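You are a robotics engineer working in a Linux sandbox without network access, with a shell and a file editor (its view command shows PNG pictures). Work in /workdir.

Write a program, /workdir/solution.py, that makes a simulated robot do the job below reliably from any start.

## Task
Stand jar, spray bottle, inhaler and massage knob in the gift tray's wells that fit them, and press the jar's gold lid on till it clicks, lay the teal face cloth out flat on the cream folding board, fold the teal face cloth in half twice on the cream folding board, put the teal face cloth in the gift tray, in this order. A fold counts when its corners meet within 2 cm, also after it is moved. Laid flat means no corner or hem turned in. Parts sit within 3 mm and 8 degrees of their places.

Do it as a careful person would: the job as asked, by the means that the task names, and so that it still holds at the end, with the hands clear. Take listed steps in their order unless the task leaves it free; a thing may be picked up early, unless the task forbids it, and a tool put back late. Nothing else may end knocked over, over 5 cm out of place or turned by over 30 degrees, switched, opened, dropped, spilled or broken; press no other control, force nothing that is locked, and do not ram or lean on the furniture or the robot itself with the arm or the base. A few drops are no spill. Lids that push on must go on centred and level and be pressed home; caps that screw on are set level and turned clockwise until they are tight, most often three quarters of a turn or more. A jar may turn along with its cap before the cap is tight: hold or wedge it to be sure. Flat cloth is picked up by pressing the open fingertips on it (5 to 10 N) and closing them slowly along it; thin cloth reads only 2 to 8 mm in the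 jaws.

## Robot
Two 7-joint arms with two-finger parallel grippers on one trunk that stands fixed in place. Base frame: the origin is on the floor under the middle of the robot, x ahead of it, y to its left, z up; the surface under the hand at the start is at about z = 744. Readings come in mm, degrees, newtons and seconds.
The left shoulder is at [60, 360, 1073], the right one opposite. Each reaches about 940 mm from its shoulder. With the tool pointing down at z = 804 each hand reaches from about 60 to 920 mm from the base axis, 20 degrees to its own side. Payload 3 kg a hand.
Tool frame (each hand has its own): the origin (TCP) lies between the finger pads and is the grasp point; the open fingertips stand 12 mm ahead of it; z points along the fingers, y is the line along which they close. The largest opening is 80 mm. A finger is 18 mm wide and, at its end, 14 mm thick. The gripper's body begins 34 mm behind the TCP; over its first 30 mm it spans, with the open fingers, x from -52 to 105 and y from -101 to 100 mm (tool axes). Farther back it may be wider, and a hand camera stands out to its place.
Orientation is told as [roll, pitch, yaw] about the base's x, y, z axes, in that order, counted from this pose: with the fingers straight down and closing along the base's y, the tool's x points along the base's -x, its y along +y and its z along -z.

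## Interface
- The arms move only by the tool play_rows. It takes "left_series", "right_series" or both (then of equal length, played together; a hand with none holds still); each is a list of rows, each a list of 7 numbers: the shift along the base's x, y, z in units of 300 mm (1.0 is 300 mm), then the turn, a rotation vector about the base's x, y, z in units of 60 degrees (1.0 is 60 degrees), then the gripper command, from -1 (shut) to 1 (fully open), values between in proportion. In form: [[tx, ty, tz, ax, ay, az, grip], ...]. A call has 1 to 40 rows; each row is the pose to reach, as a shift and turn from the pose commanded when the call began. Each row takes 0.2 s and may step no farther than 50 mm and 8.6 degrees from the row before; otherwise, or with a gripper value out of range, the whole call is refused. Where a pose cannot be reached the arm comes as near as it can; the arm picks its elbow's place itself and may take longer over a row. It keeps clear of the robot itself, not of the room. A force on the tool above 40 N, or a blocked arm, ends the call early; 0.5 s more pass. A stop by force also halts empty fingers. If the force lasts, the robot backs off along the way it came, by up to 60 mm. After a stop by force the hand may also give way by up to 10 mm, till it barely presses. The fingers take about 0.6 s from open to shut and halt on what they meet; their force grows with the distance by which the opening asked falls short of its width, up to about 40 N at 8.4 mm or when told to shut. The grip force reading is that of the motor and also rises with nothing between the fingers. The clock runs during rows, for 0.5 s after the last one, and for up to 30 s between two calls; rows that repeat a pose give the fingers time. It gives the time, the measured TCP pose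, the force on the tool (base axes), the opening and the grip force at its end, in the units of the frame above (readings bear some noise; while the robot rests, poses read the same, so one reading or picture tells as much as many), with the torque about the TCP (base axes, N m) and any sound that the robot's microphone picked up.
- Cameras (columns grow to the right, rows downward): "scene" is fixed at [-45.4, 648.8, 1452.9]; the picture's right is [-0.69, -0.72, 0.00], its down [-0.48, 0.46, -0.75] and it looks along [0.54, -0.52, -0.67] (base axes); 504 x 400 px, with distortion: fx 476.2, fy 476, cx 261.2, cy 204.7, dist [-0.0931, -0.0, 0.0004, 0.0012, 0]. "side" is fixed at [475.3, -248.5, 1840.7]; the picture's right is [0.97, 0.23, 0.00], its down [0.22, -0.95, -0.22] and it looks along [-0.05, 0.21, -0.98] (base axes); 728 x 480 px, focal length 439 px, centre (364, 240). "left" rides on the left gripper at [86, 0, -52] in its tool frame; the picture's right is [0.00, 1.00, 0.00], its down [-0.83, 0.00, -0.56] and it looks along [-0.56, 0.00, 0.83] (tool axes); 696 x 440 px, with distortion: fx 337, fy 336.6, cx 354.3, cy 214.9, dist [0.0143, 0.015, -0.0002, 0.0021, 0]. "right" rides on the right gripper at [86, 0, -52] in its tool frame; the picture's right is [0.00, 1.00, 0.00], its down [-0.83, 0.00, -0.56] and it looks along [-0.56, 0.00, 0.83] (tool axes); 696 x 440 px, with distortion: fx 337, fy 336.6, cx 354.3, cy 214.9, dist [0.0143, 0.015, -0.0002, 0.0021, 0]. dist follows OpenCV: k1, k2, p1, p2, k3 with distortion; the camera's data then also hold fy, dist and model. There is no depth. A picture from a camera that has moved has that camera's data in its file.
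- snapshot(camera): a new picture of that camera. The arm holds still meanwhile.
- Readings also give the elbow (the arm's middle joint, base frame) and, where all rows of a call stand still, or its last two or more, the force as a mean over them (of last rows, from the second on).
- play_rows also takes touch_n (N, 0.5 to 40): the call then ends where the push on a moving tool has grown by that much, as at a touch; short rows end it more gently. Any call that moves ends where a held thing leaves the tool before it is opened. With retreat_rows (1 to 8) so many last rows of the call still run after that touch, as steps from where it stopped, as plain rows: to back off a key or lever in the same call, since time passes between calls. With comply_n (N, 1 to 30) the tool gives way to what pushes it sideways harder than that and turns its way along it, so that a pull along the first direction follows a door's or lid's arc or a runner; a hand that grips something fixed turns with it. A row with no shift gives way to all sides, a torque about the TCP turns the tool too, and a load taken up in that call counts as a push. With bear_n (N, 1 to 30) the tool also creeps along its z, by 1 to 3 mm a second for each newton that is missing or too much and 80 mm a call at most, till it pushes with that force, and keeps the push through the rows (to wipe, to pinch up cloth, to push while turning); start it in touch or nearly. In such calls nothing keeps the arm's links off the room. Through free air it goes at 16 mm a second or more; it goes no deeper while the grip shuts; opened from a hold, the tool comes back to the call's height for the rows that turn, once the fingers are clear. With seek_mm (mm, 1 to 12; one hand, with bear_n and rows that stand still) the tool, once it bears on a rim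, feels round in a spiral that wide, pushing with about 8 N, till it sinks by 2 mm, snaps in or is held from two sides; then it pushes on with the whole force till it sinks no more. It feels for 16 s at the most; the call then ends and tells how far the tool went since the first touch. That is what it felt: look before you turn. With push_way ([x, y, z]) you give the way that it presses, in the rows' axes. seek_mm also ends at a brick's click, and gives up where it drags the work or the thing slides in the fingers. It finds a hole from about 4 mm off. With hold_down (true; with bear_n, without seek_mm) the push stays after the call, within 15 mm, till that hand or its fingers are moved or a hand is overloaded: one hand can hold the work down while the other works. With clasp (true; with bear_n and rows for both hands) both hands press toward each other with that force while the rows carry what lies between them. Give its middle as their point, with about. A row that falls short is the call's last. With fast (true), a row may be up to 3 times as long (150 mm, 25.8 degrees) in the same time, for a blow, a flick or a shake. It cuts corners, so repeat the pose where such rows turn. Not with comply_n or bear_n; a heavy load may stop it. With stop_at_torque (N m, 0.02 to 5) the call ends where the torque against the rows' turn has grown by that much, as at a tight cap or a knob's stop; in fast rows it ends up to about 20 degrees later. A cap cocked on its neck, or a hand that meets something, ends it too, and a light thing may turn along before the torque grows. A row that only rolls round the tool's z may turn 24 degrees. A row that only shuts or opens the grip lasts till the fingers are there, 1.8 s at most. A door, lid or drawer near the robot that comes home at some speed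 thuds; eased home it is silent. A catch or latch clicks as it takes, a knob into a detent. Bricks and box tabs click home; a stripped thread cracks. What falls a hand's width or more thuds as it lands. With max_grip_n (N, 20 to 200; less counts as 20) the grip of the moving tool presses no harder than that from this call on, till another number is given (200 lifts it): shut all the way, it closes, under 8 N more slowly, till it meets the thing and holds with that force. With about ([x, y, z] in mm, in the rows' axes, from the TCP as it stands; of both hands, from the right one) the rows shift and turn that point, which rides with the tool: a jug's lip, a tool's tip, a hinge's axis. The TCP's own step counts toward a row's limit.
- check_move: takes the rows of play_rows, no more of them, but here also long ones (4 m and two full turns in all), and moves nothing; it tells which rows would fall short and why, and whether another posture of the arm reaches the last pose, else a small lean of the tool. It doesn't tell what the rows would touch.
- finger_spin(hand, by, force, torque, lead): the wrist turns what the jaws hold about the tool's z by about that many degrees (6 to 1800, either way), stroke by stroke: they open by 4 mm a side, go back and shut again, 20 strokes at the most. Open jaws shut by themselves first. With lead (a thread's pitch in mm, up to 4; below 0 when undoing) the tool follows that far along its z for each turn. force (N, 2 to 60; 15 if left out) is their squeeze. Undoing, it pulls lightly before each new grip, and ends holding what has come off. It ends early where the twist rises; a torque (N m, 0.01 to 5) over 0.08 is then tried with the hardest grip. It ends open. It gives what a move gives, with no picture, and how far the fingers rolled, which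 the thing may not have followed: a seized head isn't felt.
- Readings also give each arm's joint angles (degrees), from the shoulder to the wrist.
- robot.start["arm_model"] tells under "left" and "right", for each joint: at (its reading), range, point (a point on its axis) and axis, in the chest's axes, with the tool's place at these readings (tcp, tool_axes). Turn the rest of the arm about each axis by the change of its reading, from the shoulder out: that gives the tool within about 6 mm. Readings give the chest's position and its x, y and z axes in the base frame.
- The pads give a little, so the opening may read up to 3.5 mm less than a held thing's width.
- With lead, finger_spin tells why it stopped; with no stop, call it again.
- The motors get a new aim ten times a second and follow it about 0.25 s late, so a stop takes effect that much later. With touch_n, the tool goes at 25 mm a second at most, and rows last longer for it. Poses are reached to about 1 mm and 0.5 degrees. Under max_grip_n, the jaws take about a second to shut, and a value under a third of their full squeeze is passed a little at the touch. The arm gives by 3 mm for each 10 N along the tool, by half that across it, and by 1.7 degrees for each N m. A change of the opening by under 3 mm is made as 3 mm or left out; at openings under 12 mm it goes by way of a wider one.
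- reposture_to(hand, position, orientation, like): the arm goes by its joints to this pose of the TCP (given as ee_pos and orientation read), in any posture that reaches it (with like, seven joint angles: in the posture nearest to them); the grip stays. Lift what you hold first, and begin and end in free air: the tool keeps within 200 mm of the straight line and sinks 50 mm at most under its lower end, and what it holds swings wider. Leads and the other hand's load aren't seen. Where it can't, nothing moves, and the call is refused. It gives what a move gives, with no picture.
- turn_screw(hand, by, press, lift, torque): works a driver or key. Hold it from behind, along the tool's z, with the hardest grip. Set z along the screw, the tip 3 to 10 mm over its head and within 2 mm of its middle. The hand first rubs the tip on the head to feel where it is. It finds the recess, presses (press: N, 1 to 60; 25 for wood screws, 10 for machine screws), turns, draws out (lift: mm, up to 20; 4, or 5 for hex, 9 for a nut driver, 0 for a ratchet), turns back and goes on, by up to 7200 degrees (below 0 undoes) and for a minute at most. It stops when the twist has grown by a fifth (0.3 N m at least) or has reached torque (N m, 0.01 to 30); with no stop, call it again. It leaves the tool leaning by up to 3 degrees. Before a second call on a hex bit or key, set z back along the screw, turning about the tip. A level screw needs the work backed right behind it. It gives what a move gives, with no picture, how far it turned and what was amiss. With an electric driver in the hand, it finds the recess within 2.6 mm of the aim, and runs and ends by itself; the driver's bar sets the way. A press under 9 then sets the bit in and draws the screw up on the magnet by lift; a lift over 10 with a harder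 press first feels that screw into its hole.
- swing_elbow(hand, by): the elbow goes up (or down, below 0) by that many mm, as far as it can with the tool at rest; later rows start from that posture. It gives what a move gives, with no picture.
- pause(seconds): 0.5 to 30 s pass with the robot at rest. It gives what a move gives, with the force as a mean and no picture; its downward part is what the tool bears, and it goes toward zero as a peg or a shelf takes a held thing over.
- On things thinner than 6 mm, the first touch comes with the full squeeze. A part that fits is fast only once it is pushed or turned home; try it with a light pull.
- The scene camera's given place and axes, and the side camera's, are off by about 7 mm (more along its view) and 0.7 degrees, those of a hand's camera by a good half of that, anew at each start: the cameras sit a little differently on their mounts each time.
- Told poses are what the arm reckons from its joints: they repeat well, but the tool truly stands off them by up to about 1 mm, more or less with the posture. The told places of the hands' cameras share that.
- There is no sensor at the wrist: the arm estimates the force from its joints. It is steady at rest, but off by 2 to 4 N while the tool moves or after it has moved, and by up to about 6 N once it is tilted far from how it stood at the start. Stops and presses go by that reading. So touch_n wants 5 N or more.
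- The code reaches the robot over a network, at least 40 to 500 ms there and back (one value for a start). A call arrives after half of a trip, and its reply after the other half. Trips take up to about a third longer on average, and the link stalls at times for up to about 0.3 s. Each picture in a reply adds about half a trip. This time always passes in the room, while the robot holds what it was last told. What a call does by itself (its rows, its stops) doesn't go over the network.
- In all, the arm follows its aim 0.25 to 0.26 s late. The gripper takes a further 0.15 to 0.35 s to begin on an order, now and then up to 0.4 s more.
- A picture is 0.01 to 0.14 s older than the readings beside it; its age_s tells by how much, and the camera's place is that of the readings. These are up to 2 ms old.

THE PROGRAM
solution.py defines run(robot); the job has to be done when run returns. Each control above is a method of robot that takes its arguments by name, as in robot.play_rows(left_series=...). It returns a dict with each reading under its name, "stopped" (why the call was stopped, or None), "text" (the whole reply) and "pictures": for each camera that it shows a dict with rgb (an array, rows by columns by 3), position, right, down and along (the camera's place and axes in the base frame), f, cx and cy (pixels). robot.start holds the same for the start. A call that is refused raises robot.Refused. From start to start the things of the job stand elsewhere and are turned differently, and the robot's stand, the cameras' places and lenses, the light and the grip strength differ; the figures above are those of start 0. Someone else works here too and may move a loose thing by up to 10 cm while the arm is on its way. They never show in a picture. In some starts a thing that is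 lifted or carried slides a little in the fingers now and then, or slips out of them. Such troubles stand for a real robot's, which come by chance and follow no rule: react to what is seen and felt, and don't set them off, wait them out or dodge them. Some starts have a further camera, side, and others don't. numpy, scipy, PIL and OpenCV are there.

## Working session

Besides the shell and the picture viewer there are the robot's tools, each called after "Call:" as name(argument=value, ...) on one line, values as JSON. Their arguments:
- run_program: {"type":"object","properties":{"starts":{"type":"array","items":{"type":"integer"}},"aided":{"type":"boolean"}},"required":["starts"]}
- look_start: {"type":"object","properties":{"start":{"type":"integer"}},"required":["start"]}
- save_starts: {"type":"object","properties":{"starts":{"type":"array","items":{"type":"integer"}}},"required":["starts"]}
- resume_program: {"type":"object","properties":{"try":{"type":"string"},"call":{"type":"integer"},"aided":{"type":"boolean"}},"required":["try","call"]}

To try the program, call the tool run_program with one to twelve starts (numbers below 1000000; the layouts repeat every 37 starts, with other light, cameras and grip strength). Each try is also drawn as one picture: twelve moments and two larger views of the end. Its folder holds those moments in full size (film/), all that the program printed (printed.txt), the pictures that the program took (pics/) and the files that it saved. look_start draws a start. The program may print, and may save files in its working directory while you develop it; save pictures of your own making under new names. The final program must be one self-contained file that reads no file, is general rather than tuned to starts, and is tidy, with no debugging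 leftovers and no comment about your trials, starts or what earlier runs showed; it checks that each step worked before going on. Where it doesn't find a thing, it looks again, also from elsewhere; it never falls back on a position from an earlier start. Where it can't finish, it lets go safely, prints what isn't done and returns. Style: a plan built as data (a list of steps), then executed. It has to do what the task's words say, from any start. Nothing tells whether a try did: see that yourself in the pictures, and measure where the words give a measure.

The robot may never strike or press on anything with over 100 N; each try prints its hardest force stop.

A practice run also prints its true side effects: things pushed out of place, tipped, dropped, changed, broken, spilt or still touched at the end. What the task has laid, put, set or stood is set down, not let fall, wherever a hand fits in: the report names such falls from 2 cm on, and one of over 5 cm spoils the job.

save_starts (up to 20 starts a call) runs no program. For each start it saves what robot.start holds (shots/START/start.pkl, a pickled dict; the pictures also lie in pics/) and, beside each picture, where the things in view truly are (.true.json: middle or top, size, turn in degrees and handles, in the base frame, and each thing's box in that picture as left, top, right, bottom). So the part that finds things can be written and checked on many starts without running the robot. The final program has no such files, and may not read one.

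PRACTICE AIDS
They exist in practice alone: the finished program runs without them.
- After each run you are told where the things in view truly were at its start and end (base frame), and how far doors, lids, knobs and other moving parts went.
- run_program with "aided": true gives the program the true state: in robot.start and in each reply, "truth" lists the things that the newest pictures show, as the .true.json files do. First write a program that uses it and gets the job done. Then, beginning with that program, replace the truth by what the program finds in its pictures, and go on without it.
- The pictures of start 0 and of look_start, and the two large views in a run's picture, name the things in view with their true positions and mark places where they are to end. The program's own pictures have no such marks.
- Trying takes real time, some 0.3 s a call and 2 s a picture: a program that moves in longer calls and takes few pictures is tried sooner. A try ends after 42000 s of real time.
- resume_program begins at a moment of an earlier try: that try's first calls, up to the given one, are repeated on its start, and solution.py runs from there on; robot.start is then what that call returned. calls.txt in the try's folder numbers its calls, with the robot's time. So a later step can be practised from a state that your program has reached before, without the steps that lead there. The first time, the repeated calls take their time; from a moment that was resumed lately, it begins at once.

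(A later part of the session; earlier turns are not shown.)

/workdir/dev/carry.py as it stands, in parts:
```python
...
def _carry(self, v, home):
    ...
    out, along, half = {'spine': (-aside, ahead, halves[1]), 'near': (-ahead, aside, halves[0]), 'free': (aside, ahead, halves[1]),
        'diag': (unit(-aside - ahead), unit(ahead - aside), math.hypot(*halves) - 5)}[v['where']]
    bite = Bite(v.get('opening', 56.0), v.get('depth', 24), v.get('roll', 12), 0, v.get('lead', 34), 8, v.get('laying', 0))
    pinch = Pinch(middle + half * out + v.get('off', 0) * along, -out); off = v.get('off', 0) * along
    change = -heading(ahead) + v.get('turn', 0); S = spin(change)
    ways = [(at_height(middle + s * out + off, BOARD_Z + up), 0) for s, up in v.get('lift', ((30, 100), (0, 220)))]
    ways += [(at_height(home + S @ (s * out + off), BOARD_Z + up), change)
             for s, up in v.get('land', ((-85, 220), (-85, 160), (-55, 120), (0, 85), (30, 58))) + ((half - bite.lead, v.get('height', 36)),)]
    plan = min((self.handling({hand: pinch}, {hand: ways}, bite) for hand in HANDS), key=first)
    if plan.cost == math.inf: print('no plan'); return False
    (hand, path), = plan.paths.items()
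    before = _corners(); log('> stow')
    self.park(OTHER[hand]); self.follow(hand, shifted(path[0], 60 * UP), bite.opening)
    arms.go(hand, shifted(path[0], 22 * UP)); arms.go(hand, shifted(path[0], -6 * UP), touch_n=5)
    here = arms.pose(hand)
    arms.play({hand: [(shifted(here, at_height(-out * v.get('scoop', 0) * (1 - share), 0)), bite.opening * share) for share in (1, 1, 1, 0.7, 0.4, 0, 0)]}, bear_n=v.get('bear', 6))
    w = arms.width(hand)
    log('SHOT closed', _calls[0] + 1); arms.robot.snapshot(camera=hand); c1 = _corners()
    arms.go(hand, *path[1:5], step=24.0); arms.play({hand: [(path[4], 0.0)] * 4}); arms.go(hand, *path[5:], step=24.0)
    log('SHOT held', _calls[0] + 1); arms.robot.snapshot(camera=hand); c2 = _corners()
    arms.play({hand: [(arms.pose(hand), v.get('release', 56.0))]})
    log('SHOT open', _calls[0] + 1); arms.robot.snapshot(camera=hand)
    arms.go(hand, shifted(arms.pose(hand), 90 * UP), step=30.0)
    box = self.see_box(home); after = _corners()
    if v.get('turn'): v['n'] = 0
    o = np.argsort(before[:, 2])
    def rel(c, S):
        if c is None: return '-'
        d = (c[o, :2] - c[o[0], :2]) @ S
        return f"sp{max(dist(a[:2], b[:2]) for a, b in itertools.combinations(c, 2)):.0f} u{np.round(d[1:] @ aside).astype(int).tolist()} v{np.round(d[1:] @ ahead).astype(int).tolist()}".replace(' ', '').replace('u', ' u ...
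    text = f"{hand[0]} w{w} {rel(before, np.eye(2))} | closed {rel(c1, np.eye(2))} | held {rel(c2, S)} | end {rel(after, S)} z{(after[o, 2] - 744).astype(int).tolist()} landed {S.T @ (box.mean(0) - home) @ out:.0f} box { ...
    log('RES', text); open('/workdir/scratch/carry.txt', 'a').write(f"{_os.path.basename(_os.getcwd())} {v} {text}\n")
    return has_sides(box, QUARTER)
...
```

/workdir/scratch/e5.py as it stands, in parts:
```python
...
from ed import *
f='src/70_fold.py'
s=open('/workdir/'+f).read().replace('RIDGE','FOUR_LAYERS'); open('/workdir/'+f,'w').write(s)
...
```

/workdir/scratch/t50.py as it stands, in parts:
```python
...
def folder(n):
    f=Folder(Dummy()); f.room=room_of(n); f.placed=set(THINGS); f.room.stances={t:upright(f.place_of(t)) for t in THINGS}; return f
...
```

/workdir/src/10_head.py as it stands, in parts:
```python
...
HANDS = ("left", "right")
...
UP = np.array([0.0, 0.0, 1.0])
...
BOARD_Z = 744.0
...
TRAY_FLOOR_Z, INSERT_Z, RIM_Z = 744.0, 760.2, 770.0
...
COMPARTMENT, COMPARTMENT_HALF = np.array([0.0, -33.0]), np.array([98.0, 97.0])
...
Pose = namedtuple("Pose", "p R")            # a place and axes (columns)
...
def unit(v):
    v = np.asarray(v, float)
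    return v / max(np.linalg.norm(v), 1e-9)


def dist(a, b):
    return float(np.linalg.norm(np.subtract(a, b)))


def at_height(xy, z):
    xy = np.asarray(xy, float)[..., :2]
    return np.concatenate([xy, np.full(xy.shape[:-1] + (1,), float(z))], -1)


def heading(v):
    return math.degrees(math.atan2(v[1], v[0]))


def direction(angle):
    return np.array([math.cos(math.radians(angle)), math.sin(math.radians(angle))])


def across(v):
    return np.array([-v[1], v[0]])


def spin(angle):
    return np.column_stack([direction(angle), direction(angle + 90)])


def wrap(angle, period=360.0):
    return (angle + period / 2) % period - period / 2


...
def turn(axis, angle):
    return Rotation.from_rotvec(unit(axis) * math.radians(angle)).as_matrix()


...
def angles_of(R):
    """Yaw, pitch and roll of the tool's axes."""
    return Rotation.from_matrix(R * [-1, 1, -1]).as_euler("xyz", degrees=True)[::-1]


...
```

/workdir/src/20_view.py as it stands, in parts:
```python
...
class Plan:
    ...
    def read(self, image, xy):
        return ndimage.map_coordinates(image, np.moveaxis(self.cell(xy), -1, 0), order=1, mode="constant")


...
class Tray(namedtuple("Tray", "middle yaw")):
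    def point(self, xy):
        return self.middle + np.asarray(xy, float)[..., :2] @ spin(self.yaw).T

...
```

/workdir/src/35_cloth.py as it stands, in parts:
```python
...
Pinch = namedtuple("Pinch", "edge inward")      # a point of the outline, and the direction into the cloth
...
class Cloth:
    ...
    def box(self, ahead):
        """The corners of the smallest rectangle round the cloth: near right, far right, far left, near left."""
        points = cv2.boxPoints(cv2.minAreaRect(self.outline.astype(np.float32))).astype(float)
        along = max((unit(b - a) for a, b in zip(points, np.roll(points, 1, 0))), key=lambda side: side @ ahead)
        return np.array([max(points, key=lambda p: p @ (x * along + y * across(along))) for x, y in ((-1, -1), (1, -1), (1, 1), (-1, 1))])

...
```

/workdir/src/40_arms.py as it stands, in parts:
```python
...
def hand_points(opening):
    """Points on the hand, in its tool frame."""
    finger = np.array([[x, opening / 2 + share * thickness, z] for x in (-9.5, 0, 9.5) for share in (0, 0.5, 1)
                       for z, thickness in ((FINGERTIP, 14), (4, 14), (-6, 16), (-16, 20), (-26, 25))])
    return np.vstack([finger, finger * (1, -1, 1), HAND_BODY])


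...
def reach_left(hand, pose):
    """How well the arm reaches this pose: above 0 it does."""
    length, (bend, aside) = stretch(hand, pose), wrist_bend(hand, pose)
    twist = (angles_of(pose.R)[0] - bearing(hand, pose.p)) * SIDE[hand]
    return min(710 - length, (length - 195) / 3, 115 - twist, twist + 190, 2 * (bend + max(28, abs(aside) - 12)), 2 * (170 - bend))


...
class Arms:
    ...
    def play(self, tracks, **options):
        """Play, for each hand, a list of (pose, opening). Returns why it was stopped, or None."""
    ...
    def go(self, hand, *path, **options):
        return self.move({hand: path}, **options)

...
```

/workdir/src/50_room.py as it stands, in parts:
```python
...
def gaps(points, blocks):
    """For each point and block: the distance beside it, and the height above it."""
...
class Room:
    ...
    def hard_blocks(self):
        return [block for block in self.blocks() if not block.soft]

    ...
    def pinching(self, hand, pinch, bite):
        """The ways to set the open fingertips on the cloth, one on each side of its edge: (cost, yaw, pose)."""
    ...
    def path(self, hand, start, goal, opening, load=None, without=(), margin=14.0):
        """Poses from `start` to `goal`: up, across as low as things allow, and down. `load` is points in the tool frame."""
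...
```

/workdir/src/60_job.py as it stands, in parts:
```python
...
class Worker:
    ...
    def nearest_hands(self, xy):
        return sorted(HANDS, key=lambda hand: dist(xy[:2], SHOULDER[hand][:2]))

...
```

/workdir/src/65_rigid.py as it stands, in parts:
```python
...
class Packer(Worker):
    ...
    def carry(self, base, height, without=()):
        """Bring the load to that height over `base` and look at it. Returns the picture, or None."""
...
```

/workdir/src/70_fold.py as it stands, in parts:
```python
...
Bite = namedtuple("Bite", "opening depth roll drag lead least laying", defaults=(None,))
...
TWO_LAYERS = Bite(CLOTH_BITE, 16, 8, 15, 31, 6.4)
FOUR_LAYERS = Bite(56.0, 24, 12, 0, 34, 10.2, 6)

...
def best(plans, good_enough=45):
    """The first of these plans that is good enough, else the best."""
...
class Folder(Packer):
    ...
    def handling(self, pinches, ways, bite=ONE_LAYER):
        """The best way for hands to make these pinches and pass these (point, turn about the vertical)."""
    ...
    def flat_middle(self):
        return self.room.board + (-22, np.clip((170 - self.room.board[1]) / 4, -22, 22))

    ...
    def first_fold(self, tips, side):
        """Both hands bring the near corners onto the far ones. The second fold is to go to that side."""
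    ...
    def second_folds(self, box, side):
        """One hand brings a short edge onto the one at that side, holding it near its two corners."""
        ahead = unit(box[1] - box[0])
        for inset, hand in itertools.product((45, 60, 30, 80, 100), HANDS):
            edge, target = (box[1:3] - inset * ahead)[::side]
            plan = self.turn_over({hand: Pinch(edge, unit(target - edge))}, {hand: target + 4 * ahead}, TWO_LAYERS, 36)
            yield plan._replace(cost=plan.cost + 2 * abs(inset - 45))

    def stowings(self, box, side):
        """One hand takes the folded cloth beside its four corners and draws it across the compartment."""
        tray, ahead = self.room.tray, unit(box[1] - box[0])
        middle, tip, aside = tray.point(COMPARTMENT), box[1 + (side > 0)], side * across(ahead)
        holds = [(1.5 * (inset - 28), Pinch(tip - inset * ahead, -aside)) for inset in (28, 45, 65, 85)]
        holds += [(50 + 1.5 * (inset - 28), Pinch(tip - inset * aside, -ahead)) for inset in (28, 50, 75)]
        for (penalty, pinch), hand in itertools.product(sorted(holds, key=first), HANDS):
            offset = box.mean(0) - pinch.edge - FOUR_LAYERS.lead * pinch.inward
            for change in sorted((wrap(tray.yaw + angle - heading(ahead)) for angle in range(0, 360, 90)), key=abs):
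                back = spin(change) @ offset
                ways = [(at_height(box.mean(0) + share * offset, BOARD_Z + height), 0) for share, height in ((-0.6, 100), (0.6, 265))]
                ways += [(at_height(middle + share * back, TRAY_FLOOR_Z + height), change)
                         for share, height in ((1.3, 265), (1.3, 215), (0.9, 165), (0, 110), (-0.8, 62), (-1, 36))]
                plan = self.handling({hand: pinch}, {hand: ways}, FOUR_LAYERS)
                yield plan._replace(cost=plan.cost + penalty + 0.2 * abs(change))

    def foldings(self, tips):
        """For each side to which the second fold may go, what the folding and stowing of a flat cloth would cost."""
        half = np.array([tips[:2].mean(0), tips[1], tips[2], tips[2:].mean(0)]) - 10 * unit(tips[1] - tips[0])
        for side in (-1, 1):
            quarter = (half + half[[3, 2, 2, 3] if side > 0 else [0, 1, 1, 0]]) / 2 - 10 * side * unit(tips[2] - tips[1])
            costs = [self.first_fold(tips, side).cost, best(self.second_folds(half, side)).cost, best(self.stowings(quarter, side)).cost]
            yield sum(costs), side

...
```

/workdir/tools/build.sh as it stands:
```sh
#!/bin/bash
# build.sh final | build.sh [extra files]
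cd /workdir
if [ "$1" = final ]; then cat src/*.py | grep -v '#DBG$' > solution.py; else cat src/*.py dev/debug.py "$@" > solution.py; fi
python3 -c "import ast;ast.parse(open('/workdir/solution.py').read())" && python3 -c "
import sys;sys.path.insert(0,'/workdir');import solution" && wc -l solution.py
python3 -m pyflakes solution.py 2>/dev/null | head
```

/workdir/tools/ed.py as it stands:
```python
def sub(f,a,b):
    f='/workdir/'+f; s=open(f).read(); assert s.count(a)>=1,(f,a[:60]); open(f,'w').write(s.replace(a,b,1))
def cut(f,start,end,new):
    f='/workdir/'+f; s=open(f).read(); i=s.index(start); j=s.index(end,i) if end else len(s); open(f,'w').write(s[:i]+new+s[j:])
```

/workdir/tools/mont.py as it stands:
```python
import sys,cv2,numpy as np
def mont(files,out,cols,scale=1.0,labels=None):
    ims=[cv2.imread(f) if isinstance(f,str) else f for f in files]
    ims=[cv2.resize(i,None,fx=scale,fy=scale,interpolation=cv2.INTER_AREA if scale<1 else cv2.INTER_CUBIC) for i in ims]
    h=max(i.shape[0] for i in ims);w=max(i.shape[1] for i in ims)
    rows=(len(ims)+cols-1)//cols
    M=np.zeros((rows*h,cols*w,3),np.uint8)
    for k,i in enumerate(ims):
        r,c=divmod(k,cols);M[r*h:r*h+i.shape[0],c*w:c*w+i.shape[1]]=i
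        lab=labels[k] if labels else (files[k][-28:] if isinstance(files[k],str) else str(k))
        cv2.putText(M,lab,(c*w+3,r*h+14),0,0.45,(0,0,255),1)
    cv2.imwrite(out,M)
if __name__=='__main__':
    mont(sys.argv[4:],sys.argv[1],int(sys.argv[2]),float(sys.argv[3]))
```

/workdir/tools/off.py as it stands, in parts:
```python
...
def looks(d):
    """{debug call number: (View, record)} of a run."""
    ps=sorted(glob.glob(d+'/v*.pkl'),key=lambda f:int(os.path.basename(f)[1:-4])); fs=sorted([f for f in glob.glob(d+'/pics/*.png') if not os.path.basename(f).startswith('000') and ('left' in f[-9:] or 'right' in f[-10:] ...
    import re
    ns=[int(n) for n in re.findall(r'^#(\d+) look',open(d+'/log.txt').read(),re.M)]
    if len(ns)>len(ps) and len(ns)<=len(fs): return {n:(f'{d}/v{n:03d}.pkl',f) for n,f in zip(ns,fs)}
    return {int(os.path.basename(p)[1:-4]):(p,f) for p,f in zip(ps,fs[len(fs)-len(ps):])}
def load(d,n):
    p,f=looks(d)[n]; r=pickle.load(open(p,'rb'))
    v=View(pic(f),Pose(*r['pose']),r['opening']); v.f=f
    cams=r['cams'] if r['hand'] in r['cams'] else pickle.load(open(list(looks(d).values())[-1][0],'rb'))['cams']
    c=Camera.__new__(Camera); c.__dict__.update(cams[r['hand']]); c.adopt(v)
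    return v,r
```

Call:
resume_program(try="030_start24", call=99, aided=true)

```text
start 24: the program ran to its end; ended at 350 s after 48 calls; force stops 0; side effects: none; picture: runs/038_start24/film.png
truly, at the start (base frame, mm): brown gift tray middle [613.0, -89.0, 755.0], turned -89.0 degrees; green balm jar middle [727.0, 522.0, 759.0], turned -98.0 degrees; sealed spray bottle middle [642.0, 671.0, 779.0], turned 166.0 degrees; white inhaler stick middle [726.0, 672.0, 773.0], turned 91.0 degrees; wooden massage knob middle [599.0, 484.0, 769.0], turned -91.0 degrees; gold lid middle [727.0, 438.0, 748.0], turned -180.0 degrees; teal face cloth middle [494.0, 584.0, 762.0], its own corners [[596.0, 607.0, 743.0], [507.0, 533.0, 743.0], [511.0, 466.0, 743.0], [534.0, 690.0, 743.0]], 28% lying open; cream folding board top [622.0, 225.0, 744.0], turned -90.0 degrees; gift tray top [581.0, -89.0, 744.0], turned -89.0 degrees
truly, at the end (base frame, mm): brown gift tray middle [613.0, -89.0, 755.0], turned -89.0 degrees; green balm jar middle [727.0, 522.0, 759.0], turned -98.0 degrees; sealed spray bottle middle [642.0, 671.0, 779.0], turned 166.0 degrees; white inhaler stick middle [726.0, 672.0, 773.0], turned 91.0 degrees; wooden massage knob middle [599.0, 484.0, 769.0], turned -91.0 degrees; gold lid middle [727.0, 438.0, 748.0], turned -180.0 degrees; teal face cloth middle [676.0, 137.0, 757.0], its own corners [[746.0, 72.0, 770.0], [750.0, 74.0, 750.0], [744.0, 62.0, 751.0], [733.0, 55.0, 760.0]], 26% lying open; cream folding board top [622.0, 225.0, 744.0], turned -90.0 degrees; gift tray top [581.0, -89.0, 744.0], turned -89.0 degrees; yellow balm box middle [475.0, -471.0, 781.0], turned 0.0 degrees; red inhaler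 box middle [479.0, -539.0, 781.0], turned 0.0 degrees; purple roll-on box middle [479.0, -403.0, 781.0], turned 0.0 degrees; blue spray box middle [475.0, -335.0, 781.0], turned 0.0 degrees; small brown order carton left bottom flap middle [423.0, -690.0, 748.0], turned to 0.0 degrees (shut 90.0, open 0.0); small brown order carton front bottom flap middle [419.0, -715.0, 742.0], turned to 0.0 degrees (shut 90.0, open 0.0); small brown order carton left wall middle [510.0, -690.0, 748.0], turned to 2.0 degrees (shut 90.0, open 0.0)
truly, parts that move: small brown order carton left bottom flap turns from 90 (shut) to 0 (open) degrees: 0 at the start, 0 to 0 on the way, 0 at the end; small brown order carton front bottom flap turns from 90 (shut) to 0 (open) degrees: 0 at the start, 0 to 0 on the way, 0 at the end; small brown order carton left wall turns from 90 (shut) to 0 (open) degrees: 2 at the start, 2 to 2 on the way, 2 at the end
```

```bash
cd /workdir; tail -n +11 scratch/carry.txt | sed 's/_start24 {.*}//; s/, /,/g'
```

```text
037 l w12.7 sp11 u[6,8,-1] v[-4,-7,-9] | closed sp11 u[6,8,-1] v[-4,-7,-10] | held sp28 u[7,1,-8] v[-27,-3,-3] | end sp28 u[6,1,-8] v[-27,-3,-3] z[10,20,17,24] landed 15 box 160x150
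038 l w12.5 sp11 u[6,8,-1] v[-4,-7,-9] | closed sp11 u[6,8,-2] v[-4,-7,-10] | held sp25 u[14,23,8] v[-3,-11,-6] | end sp25 u[15,23,9] v[-3,-11,-5] z[5,5,16,27] landed 1 box 155x162
038 l w13.3 sp25 u[15,23,9] v[-4,-12,-5] | closed sp24 u[14,21,5] v[-4,-12,-6] | held sp26 u[12,21,5] v[-5,-16,-8] | end sp27 u[12,20,5] v[-7,-18,-9] z[6,6,16,27] landed -6 box 154x160
038 l w13.5 sp27 u[12,20,5] v[-7,-18,-9] | closed sp26 u[13,20,3] v[-6,-17,-8] | held sp26 u[12,20,2] v[-6,-17,-6] | end sp25 u[12,19,2] v[-6,-17,-4] z[6,7,16,26] landed -6 box 153x162
```

```bash
cd /workdir; cat scratch/t62.py | head -30; grep -n -E "^(COMPARTMENT|INSERT|RIM|TRAY|WELLS|MOST_YAW|CLOTH_BITE)" src/*.py | cut -c1-200; sed -n '/^class Tray/,/^def /p' src/30_things.py | head -24; sed -n '/def blocks/,/def crowding/p' src/50_room.py; python3 -c "
import pickle,glob
for s,n in ((18,99),(35,101),(2,101),(3,102),(8,102),(9,118),(5,121)): print(s,pickle.load(open(f'/workdir/runs/030_start{s}/v{n:03d}.pkl','rb'))['extra'],end='; ')"
```

```text
import sys; sys.path.insert(0,'/workdir/scratch')
from t50 import *
for n in (0,1,3,6,11,12,13,14,16,17,18,19,21,26,27,33):
    f=folder(n); m=f.flat_middle(); tips=m+148*np.array([(-1,-1),(1,-1),(1,1),(-1,1)])
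    half = np.array([tips[:2].mean(0), tips[1], tips[2], tips[2:].mean(0)]) - 10 * unit(tips[1] - tips[0]); s=''
    for side in (-1,1):
        quarter = (half + half[[3, 2, 2, 3] if side > 0 else [0, 1, 1, 0]]) / 2 - 10 * side * unit(tips[2] - tips[1])
        t0=time.time(); st=best(f.stowings(quarter, side)); h=next(iter(st.pinches))
        s+=f" | {f.first_fold(tips, side).cost:.0f} {best(f.second_folds(half, side)).cost:.0f} {st.cost:.0f} {h[0]} "+(f"{angles_of(st.paths[h][-1].R).round()} in{(st.pinches[h].edge-quarter[1+(side>0)]).round()}" if st.paths else '')+f' {time.time()-t0:.0f}s'
    print(n,f.room.board,s.replace('  ',' '),flush=True)
src/10_head.py:35:TRAY_HALF = np.array([103.0, 134.0])
src/10_head.py:36:TRAY_WALL = 4.0
src/10_head.py:37:TRAY_FLOOR_Z, INSERT_Z, RIM_Z = 744.0, 760.2, 770.0
src/10_head.py:38:INSERT_FROM = 65.0
src/10_head.py:39:COMPARTMENT, COMPARTMENT_HALF = np.array([0.0, -33.0]), np.array([98.0, 97.0])
src/10_head.py:40:WELLS = {"jar": (-69.8, 98.2, 22.5), "spray bottle": (-16.9, 98.2, 15.8),
src/50_room.py:11:MOST_YAW = 172
src/50_room.py:14:CLOTH_BITE = 40.0       # their usual opening for a pinch of cloth
    def blocks(self, without=()):
        found = [Block(*(self.low + self.high) / 2, *(self.high - self.low) / 2, 0, 0, TABLE_Z),
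                 Block(*self.board, BOARD_HALF, BOARD_HALF, 0, 0, BOARD_Z)]
        for low, high, top in KEEP_OUT:
            found.append(Block(*(self.board + np.add(low, high) / 2), *np.subtract(high, low) / 2, 0, 0, top))
        if self.tray:
            (x, y), wall = TRAY_HALF, TRAY_WALL / 2
            parts = [((0, 0), (x, y), TRAY_FLOOR_Z), ((0, (y + INSERT_FROM) / 2), (x, (y - INSERT_FROM) / 2), INSERT_Z)]
            for side in (-1, 1):
                parts += [((side * (x - wall), 0), (wall, y), RIM_Z), ((0, side * (y - wall)), (x, wall), RIM_Z)]
            found += [Block(*self.tray.point(middle), *half, self.tray.yaw, 0, top) for middle, half, top in parts]
        for thing, stance in self.stances.items():
            if thing not in without:
                found += thing.blocks(stance)
        return found + self.cloth

    def hard_blocks(self):
        return [block for block in self.blocks() if not block.soft]

    def crowding(self, hand, pose, opening, blocks):
18 {'side': 1}; 35 {'side': 1}; 2 {'side': 1}; 3 {'side': -1}; 8 {'side': -1}; 9 {'side': -1}; 5 {'side': -1}; 
```

```bash
cd /workdir; python3 - <<'E'
s=open('dev/carry.py').read()
s=s.replace("    plan = min((self.handling(","""    mode = v.get('mode')
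    if mode:
        tray = self.room.tray; home = tray.point(COMPARTMENT); way = max((direction(tray.yaw), -direction(tray.yaw)), key=lambda w: -w[1])
        change = wrap(heading(way) - heading(out)); S = spin(change); H = v.get('tow', 65); v['n'] = 0
        if mode == 'tow':
            a, d = middle - 40 * out, home - v.get('straight', 150) * way; k = dist(a, d) / 3
            b, c = a + k * out, d - k * way; ways = []
            for t in np.linspace(0, 1, 9):
                r = (1 - t) ** 3 * a + 3 * t * (1 - t) ** 2 * b + 3 * t * t * (1 - t) * c + t ** 3 * d
                tang = unit((1 - t) ** 2 * (b - a) + 2 * t * (1 - t) * (c - b) + t * t * (d - c)); turned = wrap(heading(tang) - heading(out))
                ways.append((at_height(r + 85 * tang + spin(turned) @ off, BOARD_Z + (H if t else 40)), turned))
            land = ((15, H),)
        else:
            ways = ways[:2]; land = v['land']
        ways += [(at_height(home + S @ (s * out + off), BOARD_Z + up), change) for s, up in land + ((half - bite.lead, v.get('height', 36)),)]
    plan = min((self.handling(""")
s=s.replace("arms.go(hand, *path[1:5], step=24.0); arms.play({hand: [(path[4], 0.0)] * 4}); arms.go(hand, *path[5:], step=24.0)",
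"""if mode == 'tow': arms.go(hand, *path[1:], step=v.get('step', 20.0))
    else: arms.go(hand, *path[1:5], step=24.0); arms.play({hand: [(path[4], 0.0)] * 4}); arms.go(hand, *path[5:], step=24.0)""")
s=s.replace("landed {S.T @ (box.mean(0) - home) @ out:.0f}","landed {S.T @ (box.mean(0) - home) @ out:.0f},{S.T @ (box.mean(0) - home) @ along:.0f} yaw {wrap(heading(box[1] - box[0]) - heading(S @ ahead), 90):.0f}")
open('dev/carry.py','w').write(s)
E
tools/build.sh dev/carry.py; cat > scratch/queue.json <<'E'
[{"where":"spine","mode":"tow","lead":40,"laying":3},
 {"where":"spine","mode":"over","lead":40,"laying":3,"land":[[-260,215],[-260,175],[-170,120],[-100,85],[15,62]]}]
E
```

```text
2331 solution.py
```

Call:
resume_program(try="030_start18", call=99, aided=true)

```text
start 18: the program ran to its end; ended at 258 s after 16 calls; force stops 0; side effects: none; picture: runs/039_start18/film.png
truly, at the start (base frame, mm): brown gift tray middle [509.0, -141.0, 755.0], turned -87.0 degrees; green balm jar middle [707.0, 461.0, 759.0], turned -83.0 degrees; sealed spray bottle middle [726.0, 525.0, 779.0], turned 124.0 degrees; white inhaler stick middle [641.0, 500.0, 773.0], turned -93.0 degrees; wooden massage knob middle [719.0, 651.0, 769.0], turned -66.0 degrees; gold lid middle [571.0, 420.0, 748.0], turned -8.0 degrees; teal face cloth middle [438.0, 485.0, 764.0], its own corners [[535.0, 501.0, 743.0], [443.0, 423.0, 743.0], [468.0, 387.0, 743.0], [490.0, 599.0, 743.0]], 25% lying open; cream folding board top [572.0, 175.0, 744.0], turned -90.0 degrees; gift tray top [476.0, -142.0, 744.0], turned -87.0 degrees
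truly, at the end (base frame, mm): brown gift tray middle [509.0, -141.0, 755.0], turned -87.0 degrees; green balm jar middle [707.0, 461.0, 759.0], turned -83.0 degrees; sealed spray bottle middle [726.0, 525.0, 779.0], turned 124.0 degrees; white inhaler stick middle [641.0, 500.0, 773.0], turned -93.0 degrees; wooden massage knob middle [719.0, 651.0, 769.0], turned -66.0 degrees; gold lid middle [569.0, 422.0, 748.0], turned -10.0 degrees; teal face cloth middle [471.0, -145.0, 756.0], its own corners [[537.0, -69.0, 752.0], [535.0, -66.0, 758.0], [545.0, -82.0, 771.0], [534.0, -69.0, 747.0]], 26% lying open; cream folding board top [572.0, 175.0, 744.0], turned -90.0 degrees; gift tray top [476.0, -142.0, 744.0], turned -87.0 degrees; purple roll-on box middle [429.0, -453.0, 781.0], turned 0.0 degrees; yellow balm box middle [425.0, -521.0, 781.0], turned 0.0 degrees; blue spray box middle [425.0, -385.0, 781.0], turned 0.0 degrees; red inhaler box middle [429.0, -589.0, 781.0], turned 0.0 degrees; small brown order carton left bottom flap middle [373.0, -740.0, 748.0], turned to 0.0 degrees (shut 90.0, open 0.0)
truly, parts that move: small brown order carton left bottom flap turns from 90 (shut) to 0 (open) degrees: 0 at the start, 0 to 0 on the way, 0 at the end
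```

Call:
resume_program(try="030_start18", call=99, aided=true)

```text
start 18: the program ran to its end; ended at 262 s after 18 calls; force stops 0; side effects: none; picture: runs/040_start18/film.png
truly, at the start (base frame, mm): brown gift tray middle [509.0, -141.0, 755.0], turned -87.0 degrees; green balm jar middle [707.0, 461.0, 759.0], turned -83.0 degrees; sealed spray bottle middle [726.0, 525.0, 779.0], turned 124.0 degrees; white inhaler stick middle [641.0, 500.0, 773.0], turned -93.0 degrees; wooden massage knob middle [719.0, 651.0, 769.0], turned -66.0 degrees; gold lid middle [571.0, 420.0, 748.0], turned -8.0 degrees; teal face cloth middle [438.0, 485.0, 764.0], its own corners [[535.0, 501.0, 743.0], [443.0, 423.0, 743.0], [468.0, 387.0, 743.0], [490.0, 599.0, 743.0]], 25% lying open; cream folding board top [572.0, 175.0, 744.0], turned -90.0 degrees; gift tray top [476.0, -142.0, 744.0], turned -87.0 degrees
truly, at the end (base frame, mm): brown gift tray middle [509.0, -141.0, 755.0], turned -87.0 degrees; green balm jar middle [707.0, 461.0, 759.0], turned -83.0 degrees; sealed spray bottle middle [726.0, 525.0, 779.0], turned 124.0 degrees; white inhaler stick middle [641.0, 500.0, 773.0], turned -93.0 degrees; wooden massage knob middle [719.0, 651.0, 769.0], turned -66.0 degrees; gold lid middle [569.0, 422.0, 748.0], turned -10.0 degrees; teal face cloth middle [474.0, -147.0, 756.0], its own corners [[541.0, -70.0, 753.0], [539.0, -68.0, 758.0], [549.0, -85.0, 771.0], [539.0, -71.0, 747.0]], 26% lying open; cream folding board top [572.0, 175.0, 744.0], turned -90.0 degrees; gift tray top [476.0, -142.0, 744.0], turned -87.0 degrees; purple roll-on box middle [429.0, -453.0, 781.0], turned 0.0 degrees; yellow balm box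 middle [425.0, -521.0, 781.0], turned 0.0 degrees; blue spray box middle [425.0, -385.0, 781.0], turned 0.0 degrees; red inhaler box middle [429.0, -589.0, 781.0], turned 0.0 degrees; small brown order carton left bottom flap middle [373.0, -740.0, 748.0], turned to 0.0 degrees (shut 90.0, open 0.0)
truly, parts that move: small brown order carton left bottom flap turns from 90 (shut) to 0 (open) degrees: 0 at the start, 0 to 0 on the way, 0 at the end
```

```bash
cd /workdir; tail -n +15 scratch/carry.txt | sed 's/_start.. {.*}//; s/, /,/g'
```

```text
039 l w12.7 sp14 u[5,8,-6] v[0,-2,1] | closed sp14 u[5,7,-7] v[1,-2,1] | held sp16 u[-1,2,-12] v[3,1,8] | end sp19 u[0,3,-13] v[3,1,10] z[3,8,14,27] landed 4,-3 yaw -1 box 156x156
040 l w13.3 sp14 u[5,8,-6] v[0,-2,1] | closed sp15 u[5,7,-8] v[0,-2,0] | held sp18 u[0,2,-13] v[1,-1,8] | end sp20 u[1,3,-14] v[2,0,9] z[3,9,14,27] landed 6,1 yaw -1 box 157x158
```

```bash
cd /workdir; cp -r src scratch/src_bak30; python3 - <<'E'
import sys; sys.path.insert(0,'tools')
from ed import *
f='src/70_fold.py'
cut(f,"    def stowings(self, box, side):","    def foldings(self, tips):",'''    def stowings(self, box, side):
        """One hand takes the folded cloth by its last fold and tows it in over the tray's rim, which draws each layer taut."""
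        tray, spine = self.room.tray, (box[:2] if side > 0 else box[2:]).mean(0)
        pinch, middle = Pinch(spine, unit(box.mean(0) - spine)), tray.point(COMPARTMENT)
        end = dist(spine, box.mean(0)) - FOUR_LAYERS.lead
        inward, *others = sorted((direction(tray.yaw + angle) for angle in (0, 180, 90)), key=lambda way: way[1])
        for penalty, way, run_up in ((0, inward, 260), (40, inward, 190), *((150, way, 130) for way in (inward, *others))):
            change = wrap(heading(way) - heading(-pinch.inward))
            ways = [(at_height(spine + along * pinch.inward, BOARD_Z + height), 0) for along, height in ((45, 100), (70, 215))]
            ways += [(at_height(middle + along * way, TRAY_FLOOR_Z + height), change) for along, height in (
                (-run_up, 215), (-run_up, 178), (-0.62 * run_up, 122), (-0.33 * run_up, 85), (end - 24, 62), (end, 36))]
            for hand in self.nearest_hands((spine + middle) / 2):
                plan = self.handling({hand: pinch}, {hand: ways}, FOUR_LAYERS)
                yield plan._replace(cost=plan.cost + penalty)

''')
sub(f,"FOUR_LAYERS = Bite(56.0, 24, 12, 0, 34, 10.2, 6)","FOUR_LAYERS = Bite(56.0, 24, 12, 0, 43, 10.2, 3)")
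E
sed -n 1,30p scratch/t50.py; sed -n '/^class Tray/,/^$/p' src/10_head.py src/20_view.py src/30_things.py | head -8; grep -n "def point" -A3 src/*.py
```

```text
import sys; sys.path.insert(0,'/workdir/tools')
from off import *
class Dummy: start={}
def folder(n):
    f=Folder(Dummy()); f.room=room_of(n); f.placed=set(THINGS); f.room.stances={t:upright(f.place_of(t)) for t in THINGS}; return f
if __name__=='__main__':
  for n in range(37):
    f=folder(n); m=f.flat_middle(); h=148
    out=[]
    for dx in (0,-15,12):
        box=m+(dx,0)+np.array([(0,-h),(h-10,-h),(h-10,h),(0,h)])
        ends=box[1:3]+45*unit(box[0]-box[1]); s=''
        for hand,(edge,target) in itertools.product(HANDS,(ends,ends[::-1])):
            plan=f.turn_over({hand:Pinch(edge,unit(target-edge))},{hand:target},TWO_LAYERS,36)
            s+=f'{plan.cost:4.0f}'
        for edge,target in (ends,ends[::-1]):
            half=box+np.where(((box-box.mean(0))@(target-edge)<0)[:,None],(target-edge)/2,0)
            s+=f' s{f.stowing(half,unit(target-edge)).cost:4.0f}'
        out.append(s)
    print(n,f.room.board,(f.room.tray.middle-f.room.board).round(),round(f.room.tray.yaw),' | '.join(out),flush=True)
class Tray(namedtuple("Tray", "middle yaw")):
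    def point(self, xy):
        return self.middle + np.asarray(xy, float)[..., :2] @ spin(self.yaw).T

src/20_view.py:238:    def point(self, xy):
src/20_view.py-239-        return self.middle + np.asarray(xy, float)[..., :2] @ spin(self.yaw).T
src/20_view.py-240-
src/20_view.py-241-    def local(self, xy):
```

```bash
cd /workdir; tools/build.sh >/dev/null; cat > scratch/t62.py <<'E'
import sys; sys.path.insert(0,'/workdir/scratch')
from t50 import *
for n in range(int(sys.argv[1]),37,2):
    f=folder(n); m=f.flat_middle(); tips=m+148*np.array([(-1,-1),(1,-1),(1,1),(-1,1)])
    half = np.array([tips[:2].mean(0), tips[1], tips[2], tips[2:].mean(0)]) - 10 * unit(tips[1] - tips[0]); s=''
    for side in (1,-1):
        quarter = (half + half[[3, 2, 2, 3] if side > 0 else [0, 1, 1, 0]]) / 2 - 10 * side * unit(tips[2] - tips[1])
        st=best(f.stowings(quarter, side)); h=next(iter(st.pinches)); f2=best(f.second_folds(half, side)); h2=next(iter(f2.pinches))
        s+=f" | {f.first_fold(tips, side).cost:.0f} {f2.cost:.0f}{h2[0]} {st.cost:.0f}{h[0]} "+(f"{angles_of(st.paths[h][-1].R).round().astype(int)}" if st.paths else '')
    print(n,f.room.board.round().astype(int),' '.join(s.split()),flush=True)
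E
(python3 scratch/t62.py 0 > scratch/a.txt & python3 scratch/t62.py 1 > scratch/b.txt; wait); cat scratch/a.txt scratch/b.txt | sort -k2,3
```

```text
0 [522  25] | 1 1l 1r [ 9 0 15] | 1 1l infr
2 [522  25] | 1 1l 1r [ 5 0 15] | 1 1l 151r [ 5 0 -15]
25 [522  25] | 1 1l infr | 1 1l infr
36 [522  25] | 1 1l 1r [-10 0 15] | 1 1l 1r [170 0 -15]
19 [522 125] | 8 55l 1r [ 3 0 15] | 8 1l 151r [ 3 0 -15]
23 [522 125] | 8 1l 1r [ 4 0 15] | 8 1l infr
13 [522 175] | 17 1l 1r [-5 0 15] | 17 1l 151l [ -5 0 -15]
21 [522 225] | 22 1l 1l [-8 0 15] | 22 1l 29r [172 0 -15]
16 [522 325] | 12 1l 1l [-3 0 15] | 11 1l infl
29 [572  75] | 1 1l infr | 1 1l infr
35 [572  75] | 1 1l 1r [-1 0 15] | 1 1l 271r [ 5 -21 -16]
9 [572  75] | 1 1l 1r [ 2 0 15] | 1 1l 151r [ 2 0 -15]
15 [572 125] | 1 1l infr | 1 1l infr
18 [572 175] | 1 31l 1l [ 3 0 15] | 1 1l 151l [ 3 0 -15]
14 [572 325] | 90 91l 1l [ 4 0 15] | 305 1l 151l [ 4 0 -15]
27 [572 325] | 70 31l 60l [ 7 0 15] | 24 1l infl
10 [622  25] | 1 25l 1r [ 1 0 15] | 1 1l 151r [ 1 0 -15]
20 [622  25] | 1 25l 1r [-3 0 15] | 1 1l 151r [ -3 0 -15]
28 [622  25] | 1 74r 1r [ 5 0 15] | 1 1l 151r [ 5 0 -15]
30 [622  25] | 1 25l 1r [-6 0 15] | 1 1l 151r [ -6 0 -15]
31 [622  25] | 1 25l 1r [ 2 0 15] | 1 1l 262r [ 8 -21 -16]
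32 [622  25] | 1 25l infr | 1 1l infr
34 [622  25] | 1 25l 1r [10 0 15] | 1 1l infr
6 [622  25] | 1 44r 1r [-1 0 15] | 1 1l 151r [ -1 0 -15]
7 [622 125] | 1 1l 292r [-16 -12 15] | 1 1l infr
8 [622 125] | 1 1l 26r [-12 -12 15] | 1 1l 130r [174 -12 -15]
4 [622 175] | 1 31l 26l [ -2 -12 15] | 1 1l 176l [ 4 -12 -15]
24 [622 225] | 38 76l 1l [ 1 0 15] | 25 1l 151l [ 1 0 -15]
33 [622 225] | 9 1l 26l [ -4 -12 15] | 9 1l 235l [ 2 -12 -15]
17 [622 275] | 38 1l 2l [-8 0 15] | 24 1l 176l [ -5 -12 -15]
22 [672  75] | 9 26l 26r [ 0 -12 15] | 1 5l infr
3 [672  75] | 12 166l 26r [ 12 -12 15] | 1 5l 225r [ 18 -12 -15]
12 [672 175] | 42 1l infl | 24 1l infl
26 [672 275] | 108 71l 1l [ 1 0 15] | 169 1l 151l [ 1 0 -15]
1 [722  25] | 25 122r 41r [ -4 -12 15] | 21 28l 262r [ 5 -21 -16]
11 [722  25] | 25 122r 216r [-12 -12 15] | 19 28l 191r [177 -21 -16]
5 [722  25] | 25 122r 41r [-14 -12 15] | 19 28l 262r [ -5 -21 -16]
```

```bash
cd /workdir; cat > scratch/t63.py <<'E'
import sys; sys.path.insert(0,'/workdir/scratch')
from t50 import *
for n in (25,29,15,32,12,7,11):
    f=folder(n); room=f.room; m=f.flat_middle(); tips=m+148*np.array([(-1,-1),(1,-1),(1,1),(-1,1)])
    half = np.array([tips[:2].mean(0), tips[1], tips[2], tips[2:].mean(0)]) - 10 * unit(tips[1] - tips[0]); side=1
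    box = (half + half[[3, 2, 2, 3]]) / 2 - 10 * side * unit(tips[2] - tips[1])
    tray=room.tray; spine=box[:2].mean(0); pinch=Pinch(spine,unit(box.mean(0)-spine)); middle=tray.point(COMPARTMENT)
    way=min((direction(tray.yaw+a) for a in (0,180)),key=lambda w:w[1]); change=wrap(heading(way)-heading(-pinch.inward))
    print(n,(middle-room.board).round(),round(tray.yaw),'wall',round(room.wall-middle[0]))
    for hand in HANDS:
        for cost,yaw,pose in room.pinching(hand,pinch,FOUR_LAYERS)[:4]:
            R=turn(UP,change)@turn(at_height(across(pinch.inward),0),-3)@pose.R; out=[]
            for along,h in ((-260,215),(-86,85),(12,62),(36,36)):
                P=Pose(at_height(middle+along*way,744+h),R); pts=P.p+hand_points(40)@R.T; be,ab=gaps(pts,room.hard_blocks()); cl=np.maximum(be,ab)
                out.append(f'r{reach_left(hand,P):.0f} w{room.wall-pts[:,0].max():.0f} c{cl.min():.0f}')
            print('  ',hand[0],angles_of(pose.R).round().astype(int),'|'.join(out))
E
python3 scratch/t63.py
```

```text
25 [  35. -343.] 89 wall 193
   l [ 0  0 12] r76 w136 c160|r-19 w139 c40|r-99 w141 c17|r-121 w142 c-7
   l [-177  -12  -12] r52 w67 c162|r-49 w70 c39|r-126 w72 c16|r-147 w72 c-8
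   l [ -3 -12  12] r79 w147 c157|r9 w150 c35|r-74 w151 c9|r-96 w152 c-8
   l [ 3 12 12] r65 w97 c162|r-49 w100 c39|r-126 w102 c16|r-147 w102 c-8
   r [180   0 -12] r42 w80 c160|r25 w83 c40|r15 w85 c17|r12 w86 c-7
   r [ 0  0 12] r83 w136 c160|r74 w139 c40|r73 w141 c17|r75 w142 c-7
   r [177  12 -12] r45 w90 c157|r29 w93 c39|r18 w95 c16|r15 w95 c-8
   r [ -3 -12  12] r80 w147 c157|r59 w150 c35|r56 w151 c9|r51 w152 c-8
29 [  94. -340.] 84 wall 134
   l [ 0  0 12] r35 w55 c160|r-54 w73 c40|r-119 w83 c18|r-138 w86 c-6
   l [-177  -12  -12] r-92 w-14 c162|r-103 w4 c39|r-153 w14 c17|r-171 w17 c-7
   l [ -3 -12  12] r77 w65 c157|r-20 w83 c35|r-87 w94 c9|r-107 w96 c-5
   l [ 3 12 12] r-7 w20 c162|r-91 w38 c39|r-153 w48 c17|r-171 w51 c-7
   r [180   0 -12] r45 w-1 c160|r32 w17 c40|r24 w27 c18|r22 w30 c-6
   r [ 0  0 12] r80 w55 c160|r93 w73 c40|r101 w83 c18|r103 w86 c-6
   r [177  12 -12] r48 w9 c157|r35 w28 c39|r27 w38 c19|r25 w40 c-5
   r [ -3 -12  12] r77 w65 c157|r80 w83 c35|r73 w94 c9|r68 w96 c-5
15 [  82. -356.] 80 wall 146
   l [ 0  0 12] r51 w48 c160|r-24 w79 c40|r-82 w96 c2|r-99 w100 c-22
   l [-177  -12  -12] r-86 w-20 c162|r-98 w11 c39|r-118 w28 c0|r-135 w32 c-23
   l [ -3 -12  12] r94 w59 c157|r13 w89 c35|r-48 w106 c5|r-67 w110 c-18
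   l [ 3 12 12] r7 w18 c162|r-62 w48 c39|r-118 w65 c0|r-135 w69 c-23
   r [180   0 -12] r51 w-7 c160|r39 w23 c40|r31 w40 c2|r29 w44 c-22
   r [ 0  0 12] r74 w48 c160|r86 w79 c40|r94 w96 c2|r96 w100 c-22
   r [177  12 -12] r54 w4 c157|r42 w34 c39|r34 w51 c5|r32 w55 c-18
   r [ -3 -12  12] r71 w59 c157|r78 w89 c35|r68 w106 c5|r62 w110 c-18
32 [  66. -338.] 87 wall 162
   l [ 0  0 12] r-1 w96 c160|r-102 w105 c40|r-172 w111 c18|r-191 w112 c-3
   l [-177  -12  -12] r-41 w27 c162|r-136 w36 c39|r-204 w41 c21|r-223 w43 c-3
   l [ -3 -12  12] r39 w106 c157|r-69 w116 c35|r-142 w121 c9|r-162 w122 c-3
   l [ 3 12 12] r-41 w59 c162|r-136 w68 c39|r-204 w73 c21|r-223 w74 c-3
   r [180   0 -12] r39 w40 c160|r25 w49 c40|r16 w55 c21|r14 w56 c-3
   r [ 0  0 12] r86 w96 c160|r100 w105 c40|r109 w111 c18|r111 w112 c-3
   r [177  12 -12] r42 w50 c157|r28 w59 c39|r19 w65 c21|r17 w66 c-3
   r [ -3 -12  12] r83 w106 c157|r85 w116 c35|r82 w121 c9|r78 w122 c-3
12 [  35. -323.] 98 wall 193
   l [ 0  0 12] r85 w171 c160|r-4 w147 c40|r-76 w133 c18|r-97 w130 c11
   l [-177  -12  -12] r43 w105 c162|r-37 w81 c39|r-107 w67 c37|r-126 w64 c13
   l [ -3 -12  12] r88 w184 c157|r28 w160 c35|r-48 w146 c9|r-69 w143 c2
   l [ 3 12 12] r60 w131 c162|r-37 w107 c39|r-107 w93 c36|r-126 w90 c13
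   r [173  31 -14] r49 w152 c148|r36 w128 c37|r28 w115 c27|r26 w111 c9
   r [175  21 -13] r-101 w139 c154|r-88 w115 c38|r-80 w101 c33|r-78 w98 c10
   r [ -5 -21  13] r79 w193 c154|r67 w169 c16|r60 w156 c1|r56 w152 c-1
   r [ -7 -31  14] r76 w204 c148|r38 w180 c4|r31 w166 c-5|r26 w163 c-10
7 [  60. -340.] 77 wall 168
   l [ 0  0 12] r25 w58 c160|r-35 w97 c40|r-87 w119 c18|r-102 w124 c-6
   l [-177  -12  -12] r-80 w-9 c162|r-93 w30 c39|r-125 w52 c15|r-140 w57 c-9
   l [ -3 -12  12] r69 w68 c157|r2 w107 c35|r-51 w129 c9|r-68 w135 c-2
   l [ 3 12 12] r-20 w30 c162|r-76 w69 c39|r-125 w91 c15|r-140 w97 c-9
   r [180   0 -12] r40 w3 c160|r43 w42 c40|r35 w64 c18|r33 w69 c-6
   r [ 0  0 12] r40 w58 c160|r82 w97 c40|r90 w119 c18|r92 w124 c-6
   r [177  12 -12] r56 w14 c157|r46 w53 c39|r38 w75 c22|r36 w80 c-2
   r [ -3 -12  12] r69 w68 c157|r79 w107 c35|r73 w129 c9|r66 w135 c-2
11 [   5. -331.] 81 wall 223
   l [ 0  0 12] r-46 w131 c160|r-127 w158 c40|r-187 w173 c18|r-204 w177 c14
   l [ -3 -12  12] r-5 w141 c157|r-91 w168 c35|r-153 w184 c9|r-172 w187 c2
   l [ -5 -21  13] r27 w151 c154|r-65 w178 c16|r-128 w194 c1|r-147 w197 c-1
   l [ -7 -31  14] r55 w162 c148|r-42 w189 c4|r-107 w204 c-5|r-127 w208 c-10
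   r [177  12 -12] r46 w86 c157|r34 w113 c39|r26 w128 c38|r24 w132 c14
   r [ -3 -12  12] r79 w141 c157|r91 w168 c35|r86 w184 c9|r82 w187 c2
   r [175  21 -13] r49 w98 c154|r37 w125 c38|r29 w140 c33|r27 w144 c13
   r [ -5 -21  13] r76 w151 c154|r64 w178 c16|r56 w194 c1|r51 w197 c-1
```

```bash
cd /workdir; grep -n -B1 -A4 "^KEEP_OUT" src/*.py | cut -c1-200; python3 - <<'E'
import sys; sys.path.insert(0,'tools')
from off import *
import glob
ims=[];lab=[]
for r in ('030_start15','030_start35'):
    L=looks('/workdir/runs/'+r); ks=sorted(L)
    ims.append(cv2.imread(L[ks[1]][1])); lab.append(r)
ims.append(cv2.resize(cv2.imread('runs/030_start15/pics/000_scene.png'),(696,440))); lab.append('scene')
mont(ims,'/workdir/scratch/m.png',3,0.75,lab)
E
```

```text
src/10_head.py-30-WALL_X = 228.0
src/10_head.py:31:KEEP_OUT = (((-170, 605), (230, 1100), 1010), ((-450, 530), (-210, 1100), 830),
src/10_head.py-32-            ((15, -1000), (230, -495), 1010), ((-230, -1000), (15, -530), 830))
src/10_head.py-33-
src/10_head.py-34-# Measures of the tray, in its own frame: x along the row of wells, y toward that row.
src/10_head.py-35-TRAY_HALF = np.array([103.0, 134.0])
```

View /workdir/scratch/m.png

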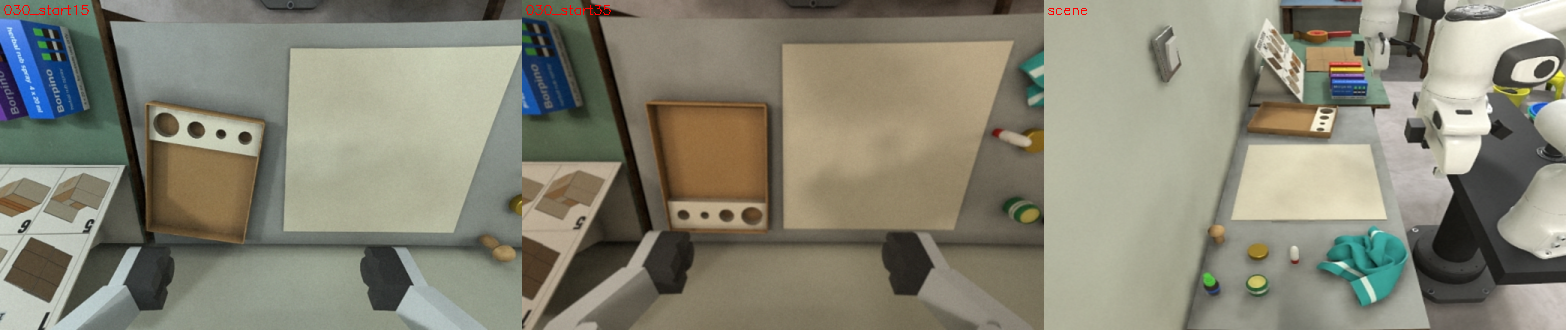

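```bash
cd /workdir; python3 - <<'E'
import sys; sys.path.insert(0,'tools')
from ed import *
f='src/70_fold.py'
cut(f,"        inward, *others = sorted(","    def foldings(self, tips):",'''        entry, *others = sorted((direction(tray.yaw + angle) for angle in (0, 180, 90)), key=lambda way: way[1])
        courses = [(0, entry, 260, 0), (20, entry, 260, 10), (40, entry, 190, 0), (60, entry, 190, 10)]
        for penalty, way, run_up, ease in courses + [(150, way, 130, 10) for way in (entry, *others)]:
            change = wrap(heading(way) - heading(-pinch.inward))
            ways = [(at_height(spine + along * pinch.inward, BOARD_Z + height), 0) for along, height in ((45, 100), (70, 215))]
            ways += [(at_height(middle + along * way, TRAY_FLOOR_Z + height), change) for along, height in (
                (-run_up, 215), (-run_up, 178), (-0.62 * run_up, 122), (-0.33 * run_up, 85), (end - 24, 62), (end - ease / 2, 36 + ease))]
            for hand in self.nearest_hands((spine + middle) / 2):
                plan = self.handling({hand: pinch}, {hand: ways}, FOUR_LAYERS._replace(laying=FOUR_LAYERS.laying - ease / 2))
                yield plan._replace(cost=plan.cost + penalty)

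''')
sub(f,"FOUR_LAYERS = Bite(56.0, 24, 12, 0, 43, 10.2, 3)","FOUR_LAYERS = Bite(56.0, 24, 12, 0, 43, 10.2, -12)")
E
tools/build.sh >/dev/null; sed -i 's/for side in (1,-1):/for side in (1,):/' scratch/t62.py
(python3 scratch/t62.py 0 > scratch/a.txt & python3 scratch/t62.py 1 > scratch/b.txt; wait); cat scratch/a.txt scratch/b.txt | sort -k2,3 | paste - - | tr -s ' '
```

```text
0 [522 25] | 1 1l 1r [9 0 0]	2 [522 25] | 1 1l 1r [5 0 0]
25 [522 25] | 1 1l 1r [-1 0 0]	36 [522 25] | 1 1l 1r [-10 0 0]
19 [522 125] | 8 55l 1r [3 0 0]	23 [522 125] | 8 1l 1r [4 0 0]
13 [522 175] | 17 1l 11r [-5 0 0]	21 [522 225] | 22 1l 1l [-8 0 0]
16 [522 325] | 12 1l 1l [-3 0 0]	29 [572 75] | 1 1l 1r [-6 0 0]
35 [572 75] | 1 1l 1r [-1 0 0]	9 [572 75] | 1 1l 1r [2 0 0]
15 [572 125] | 1 1l 44r [-10 0 0]	18 [572 175] | 1 31l 1l [3 0 0]
14 [572 325] | 90 91l 1l [4 0 0]	27 [572 325] | 70 31l 1l [7 0 0]
10 [622 25] | 1 25l 1r [1 0 0]	20 [622 25] | 1 25l 1r [-3 0 0]
28 [622 25] | 1 74r 1r [5 0 0]	30 [622 25] | 1 25l 1r [-6 0 0]
31 [622 25] | 1 25l 1r [2 0 0]	32 [622 25] | 1 25l 1r [-3 0 0]
34 [622 25] | 1 25l 1r [10 0 0]	6 [622 25] | 1 44r 1r [-1 0 0]
7 [622 125] | 1 1l 273r [-13 -12 0]	8 [622 125] | 1 1l 1l [-9 0 0]
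4 [622 175] | 1 31l 1l [1 0 0]	24 [622 225] | 38 76l 1l [1 0 0]
33 [622 225] | 9 1l 1l [-1 0 0]	17 [622 275] | 38 1l 1l [-8 0 0]
22 [672 75] | 9 26l 62r [ 3 -22 0]	3 [672 75] | 12 166l 62r [ 15 -22 0]
12 [672 175] | 42 1l infl	26 [672 275] | 108 71l 1l [1 0 0]
1 [722 25] | 25 122r 63r [ -1 -22 0]	11 [722 25] | 25 122r infr
5 [722 25] | 25 122r 63r [-11 -22 0]	
```

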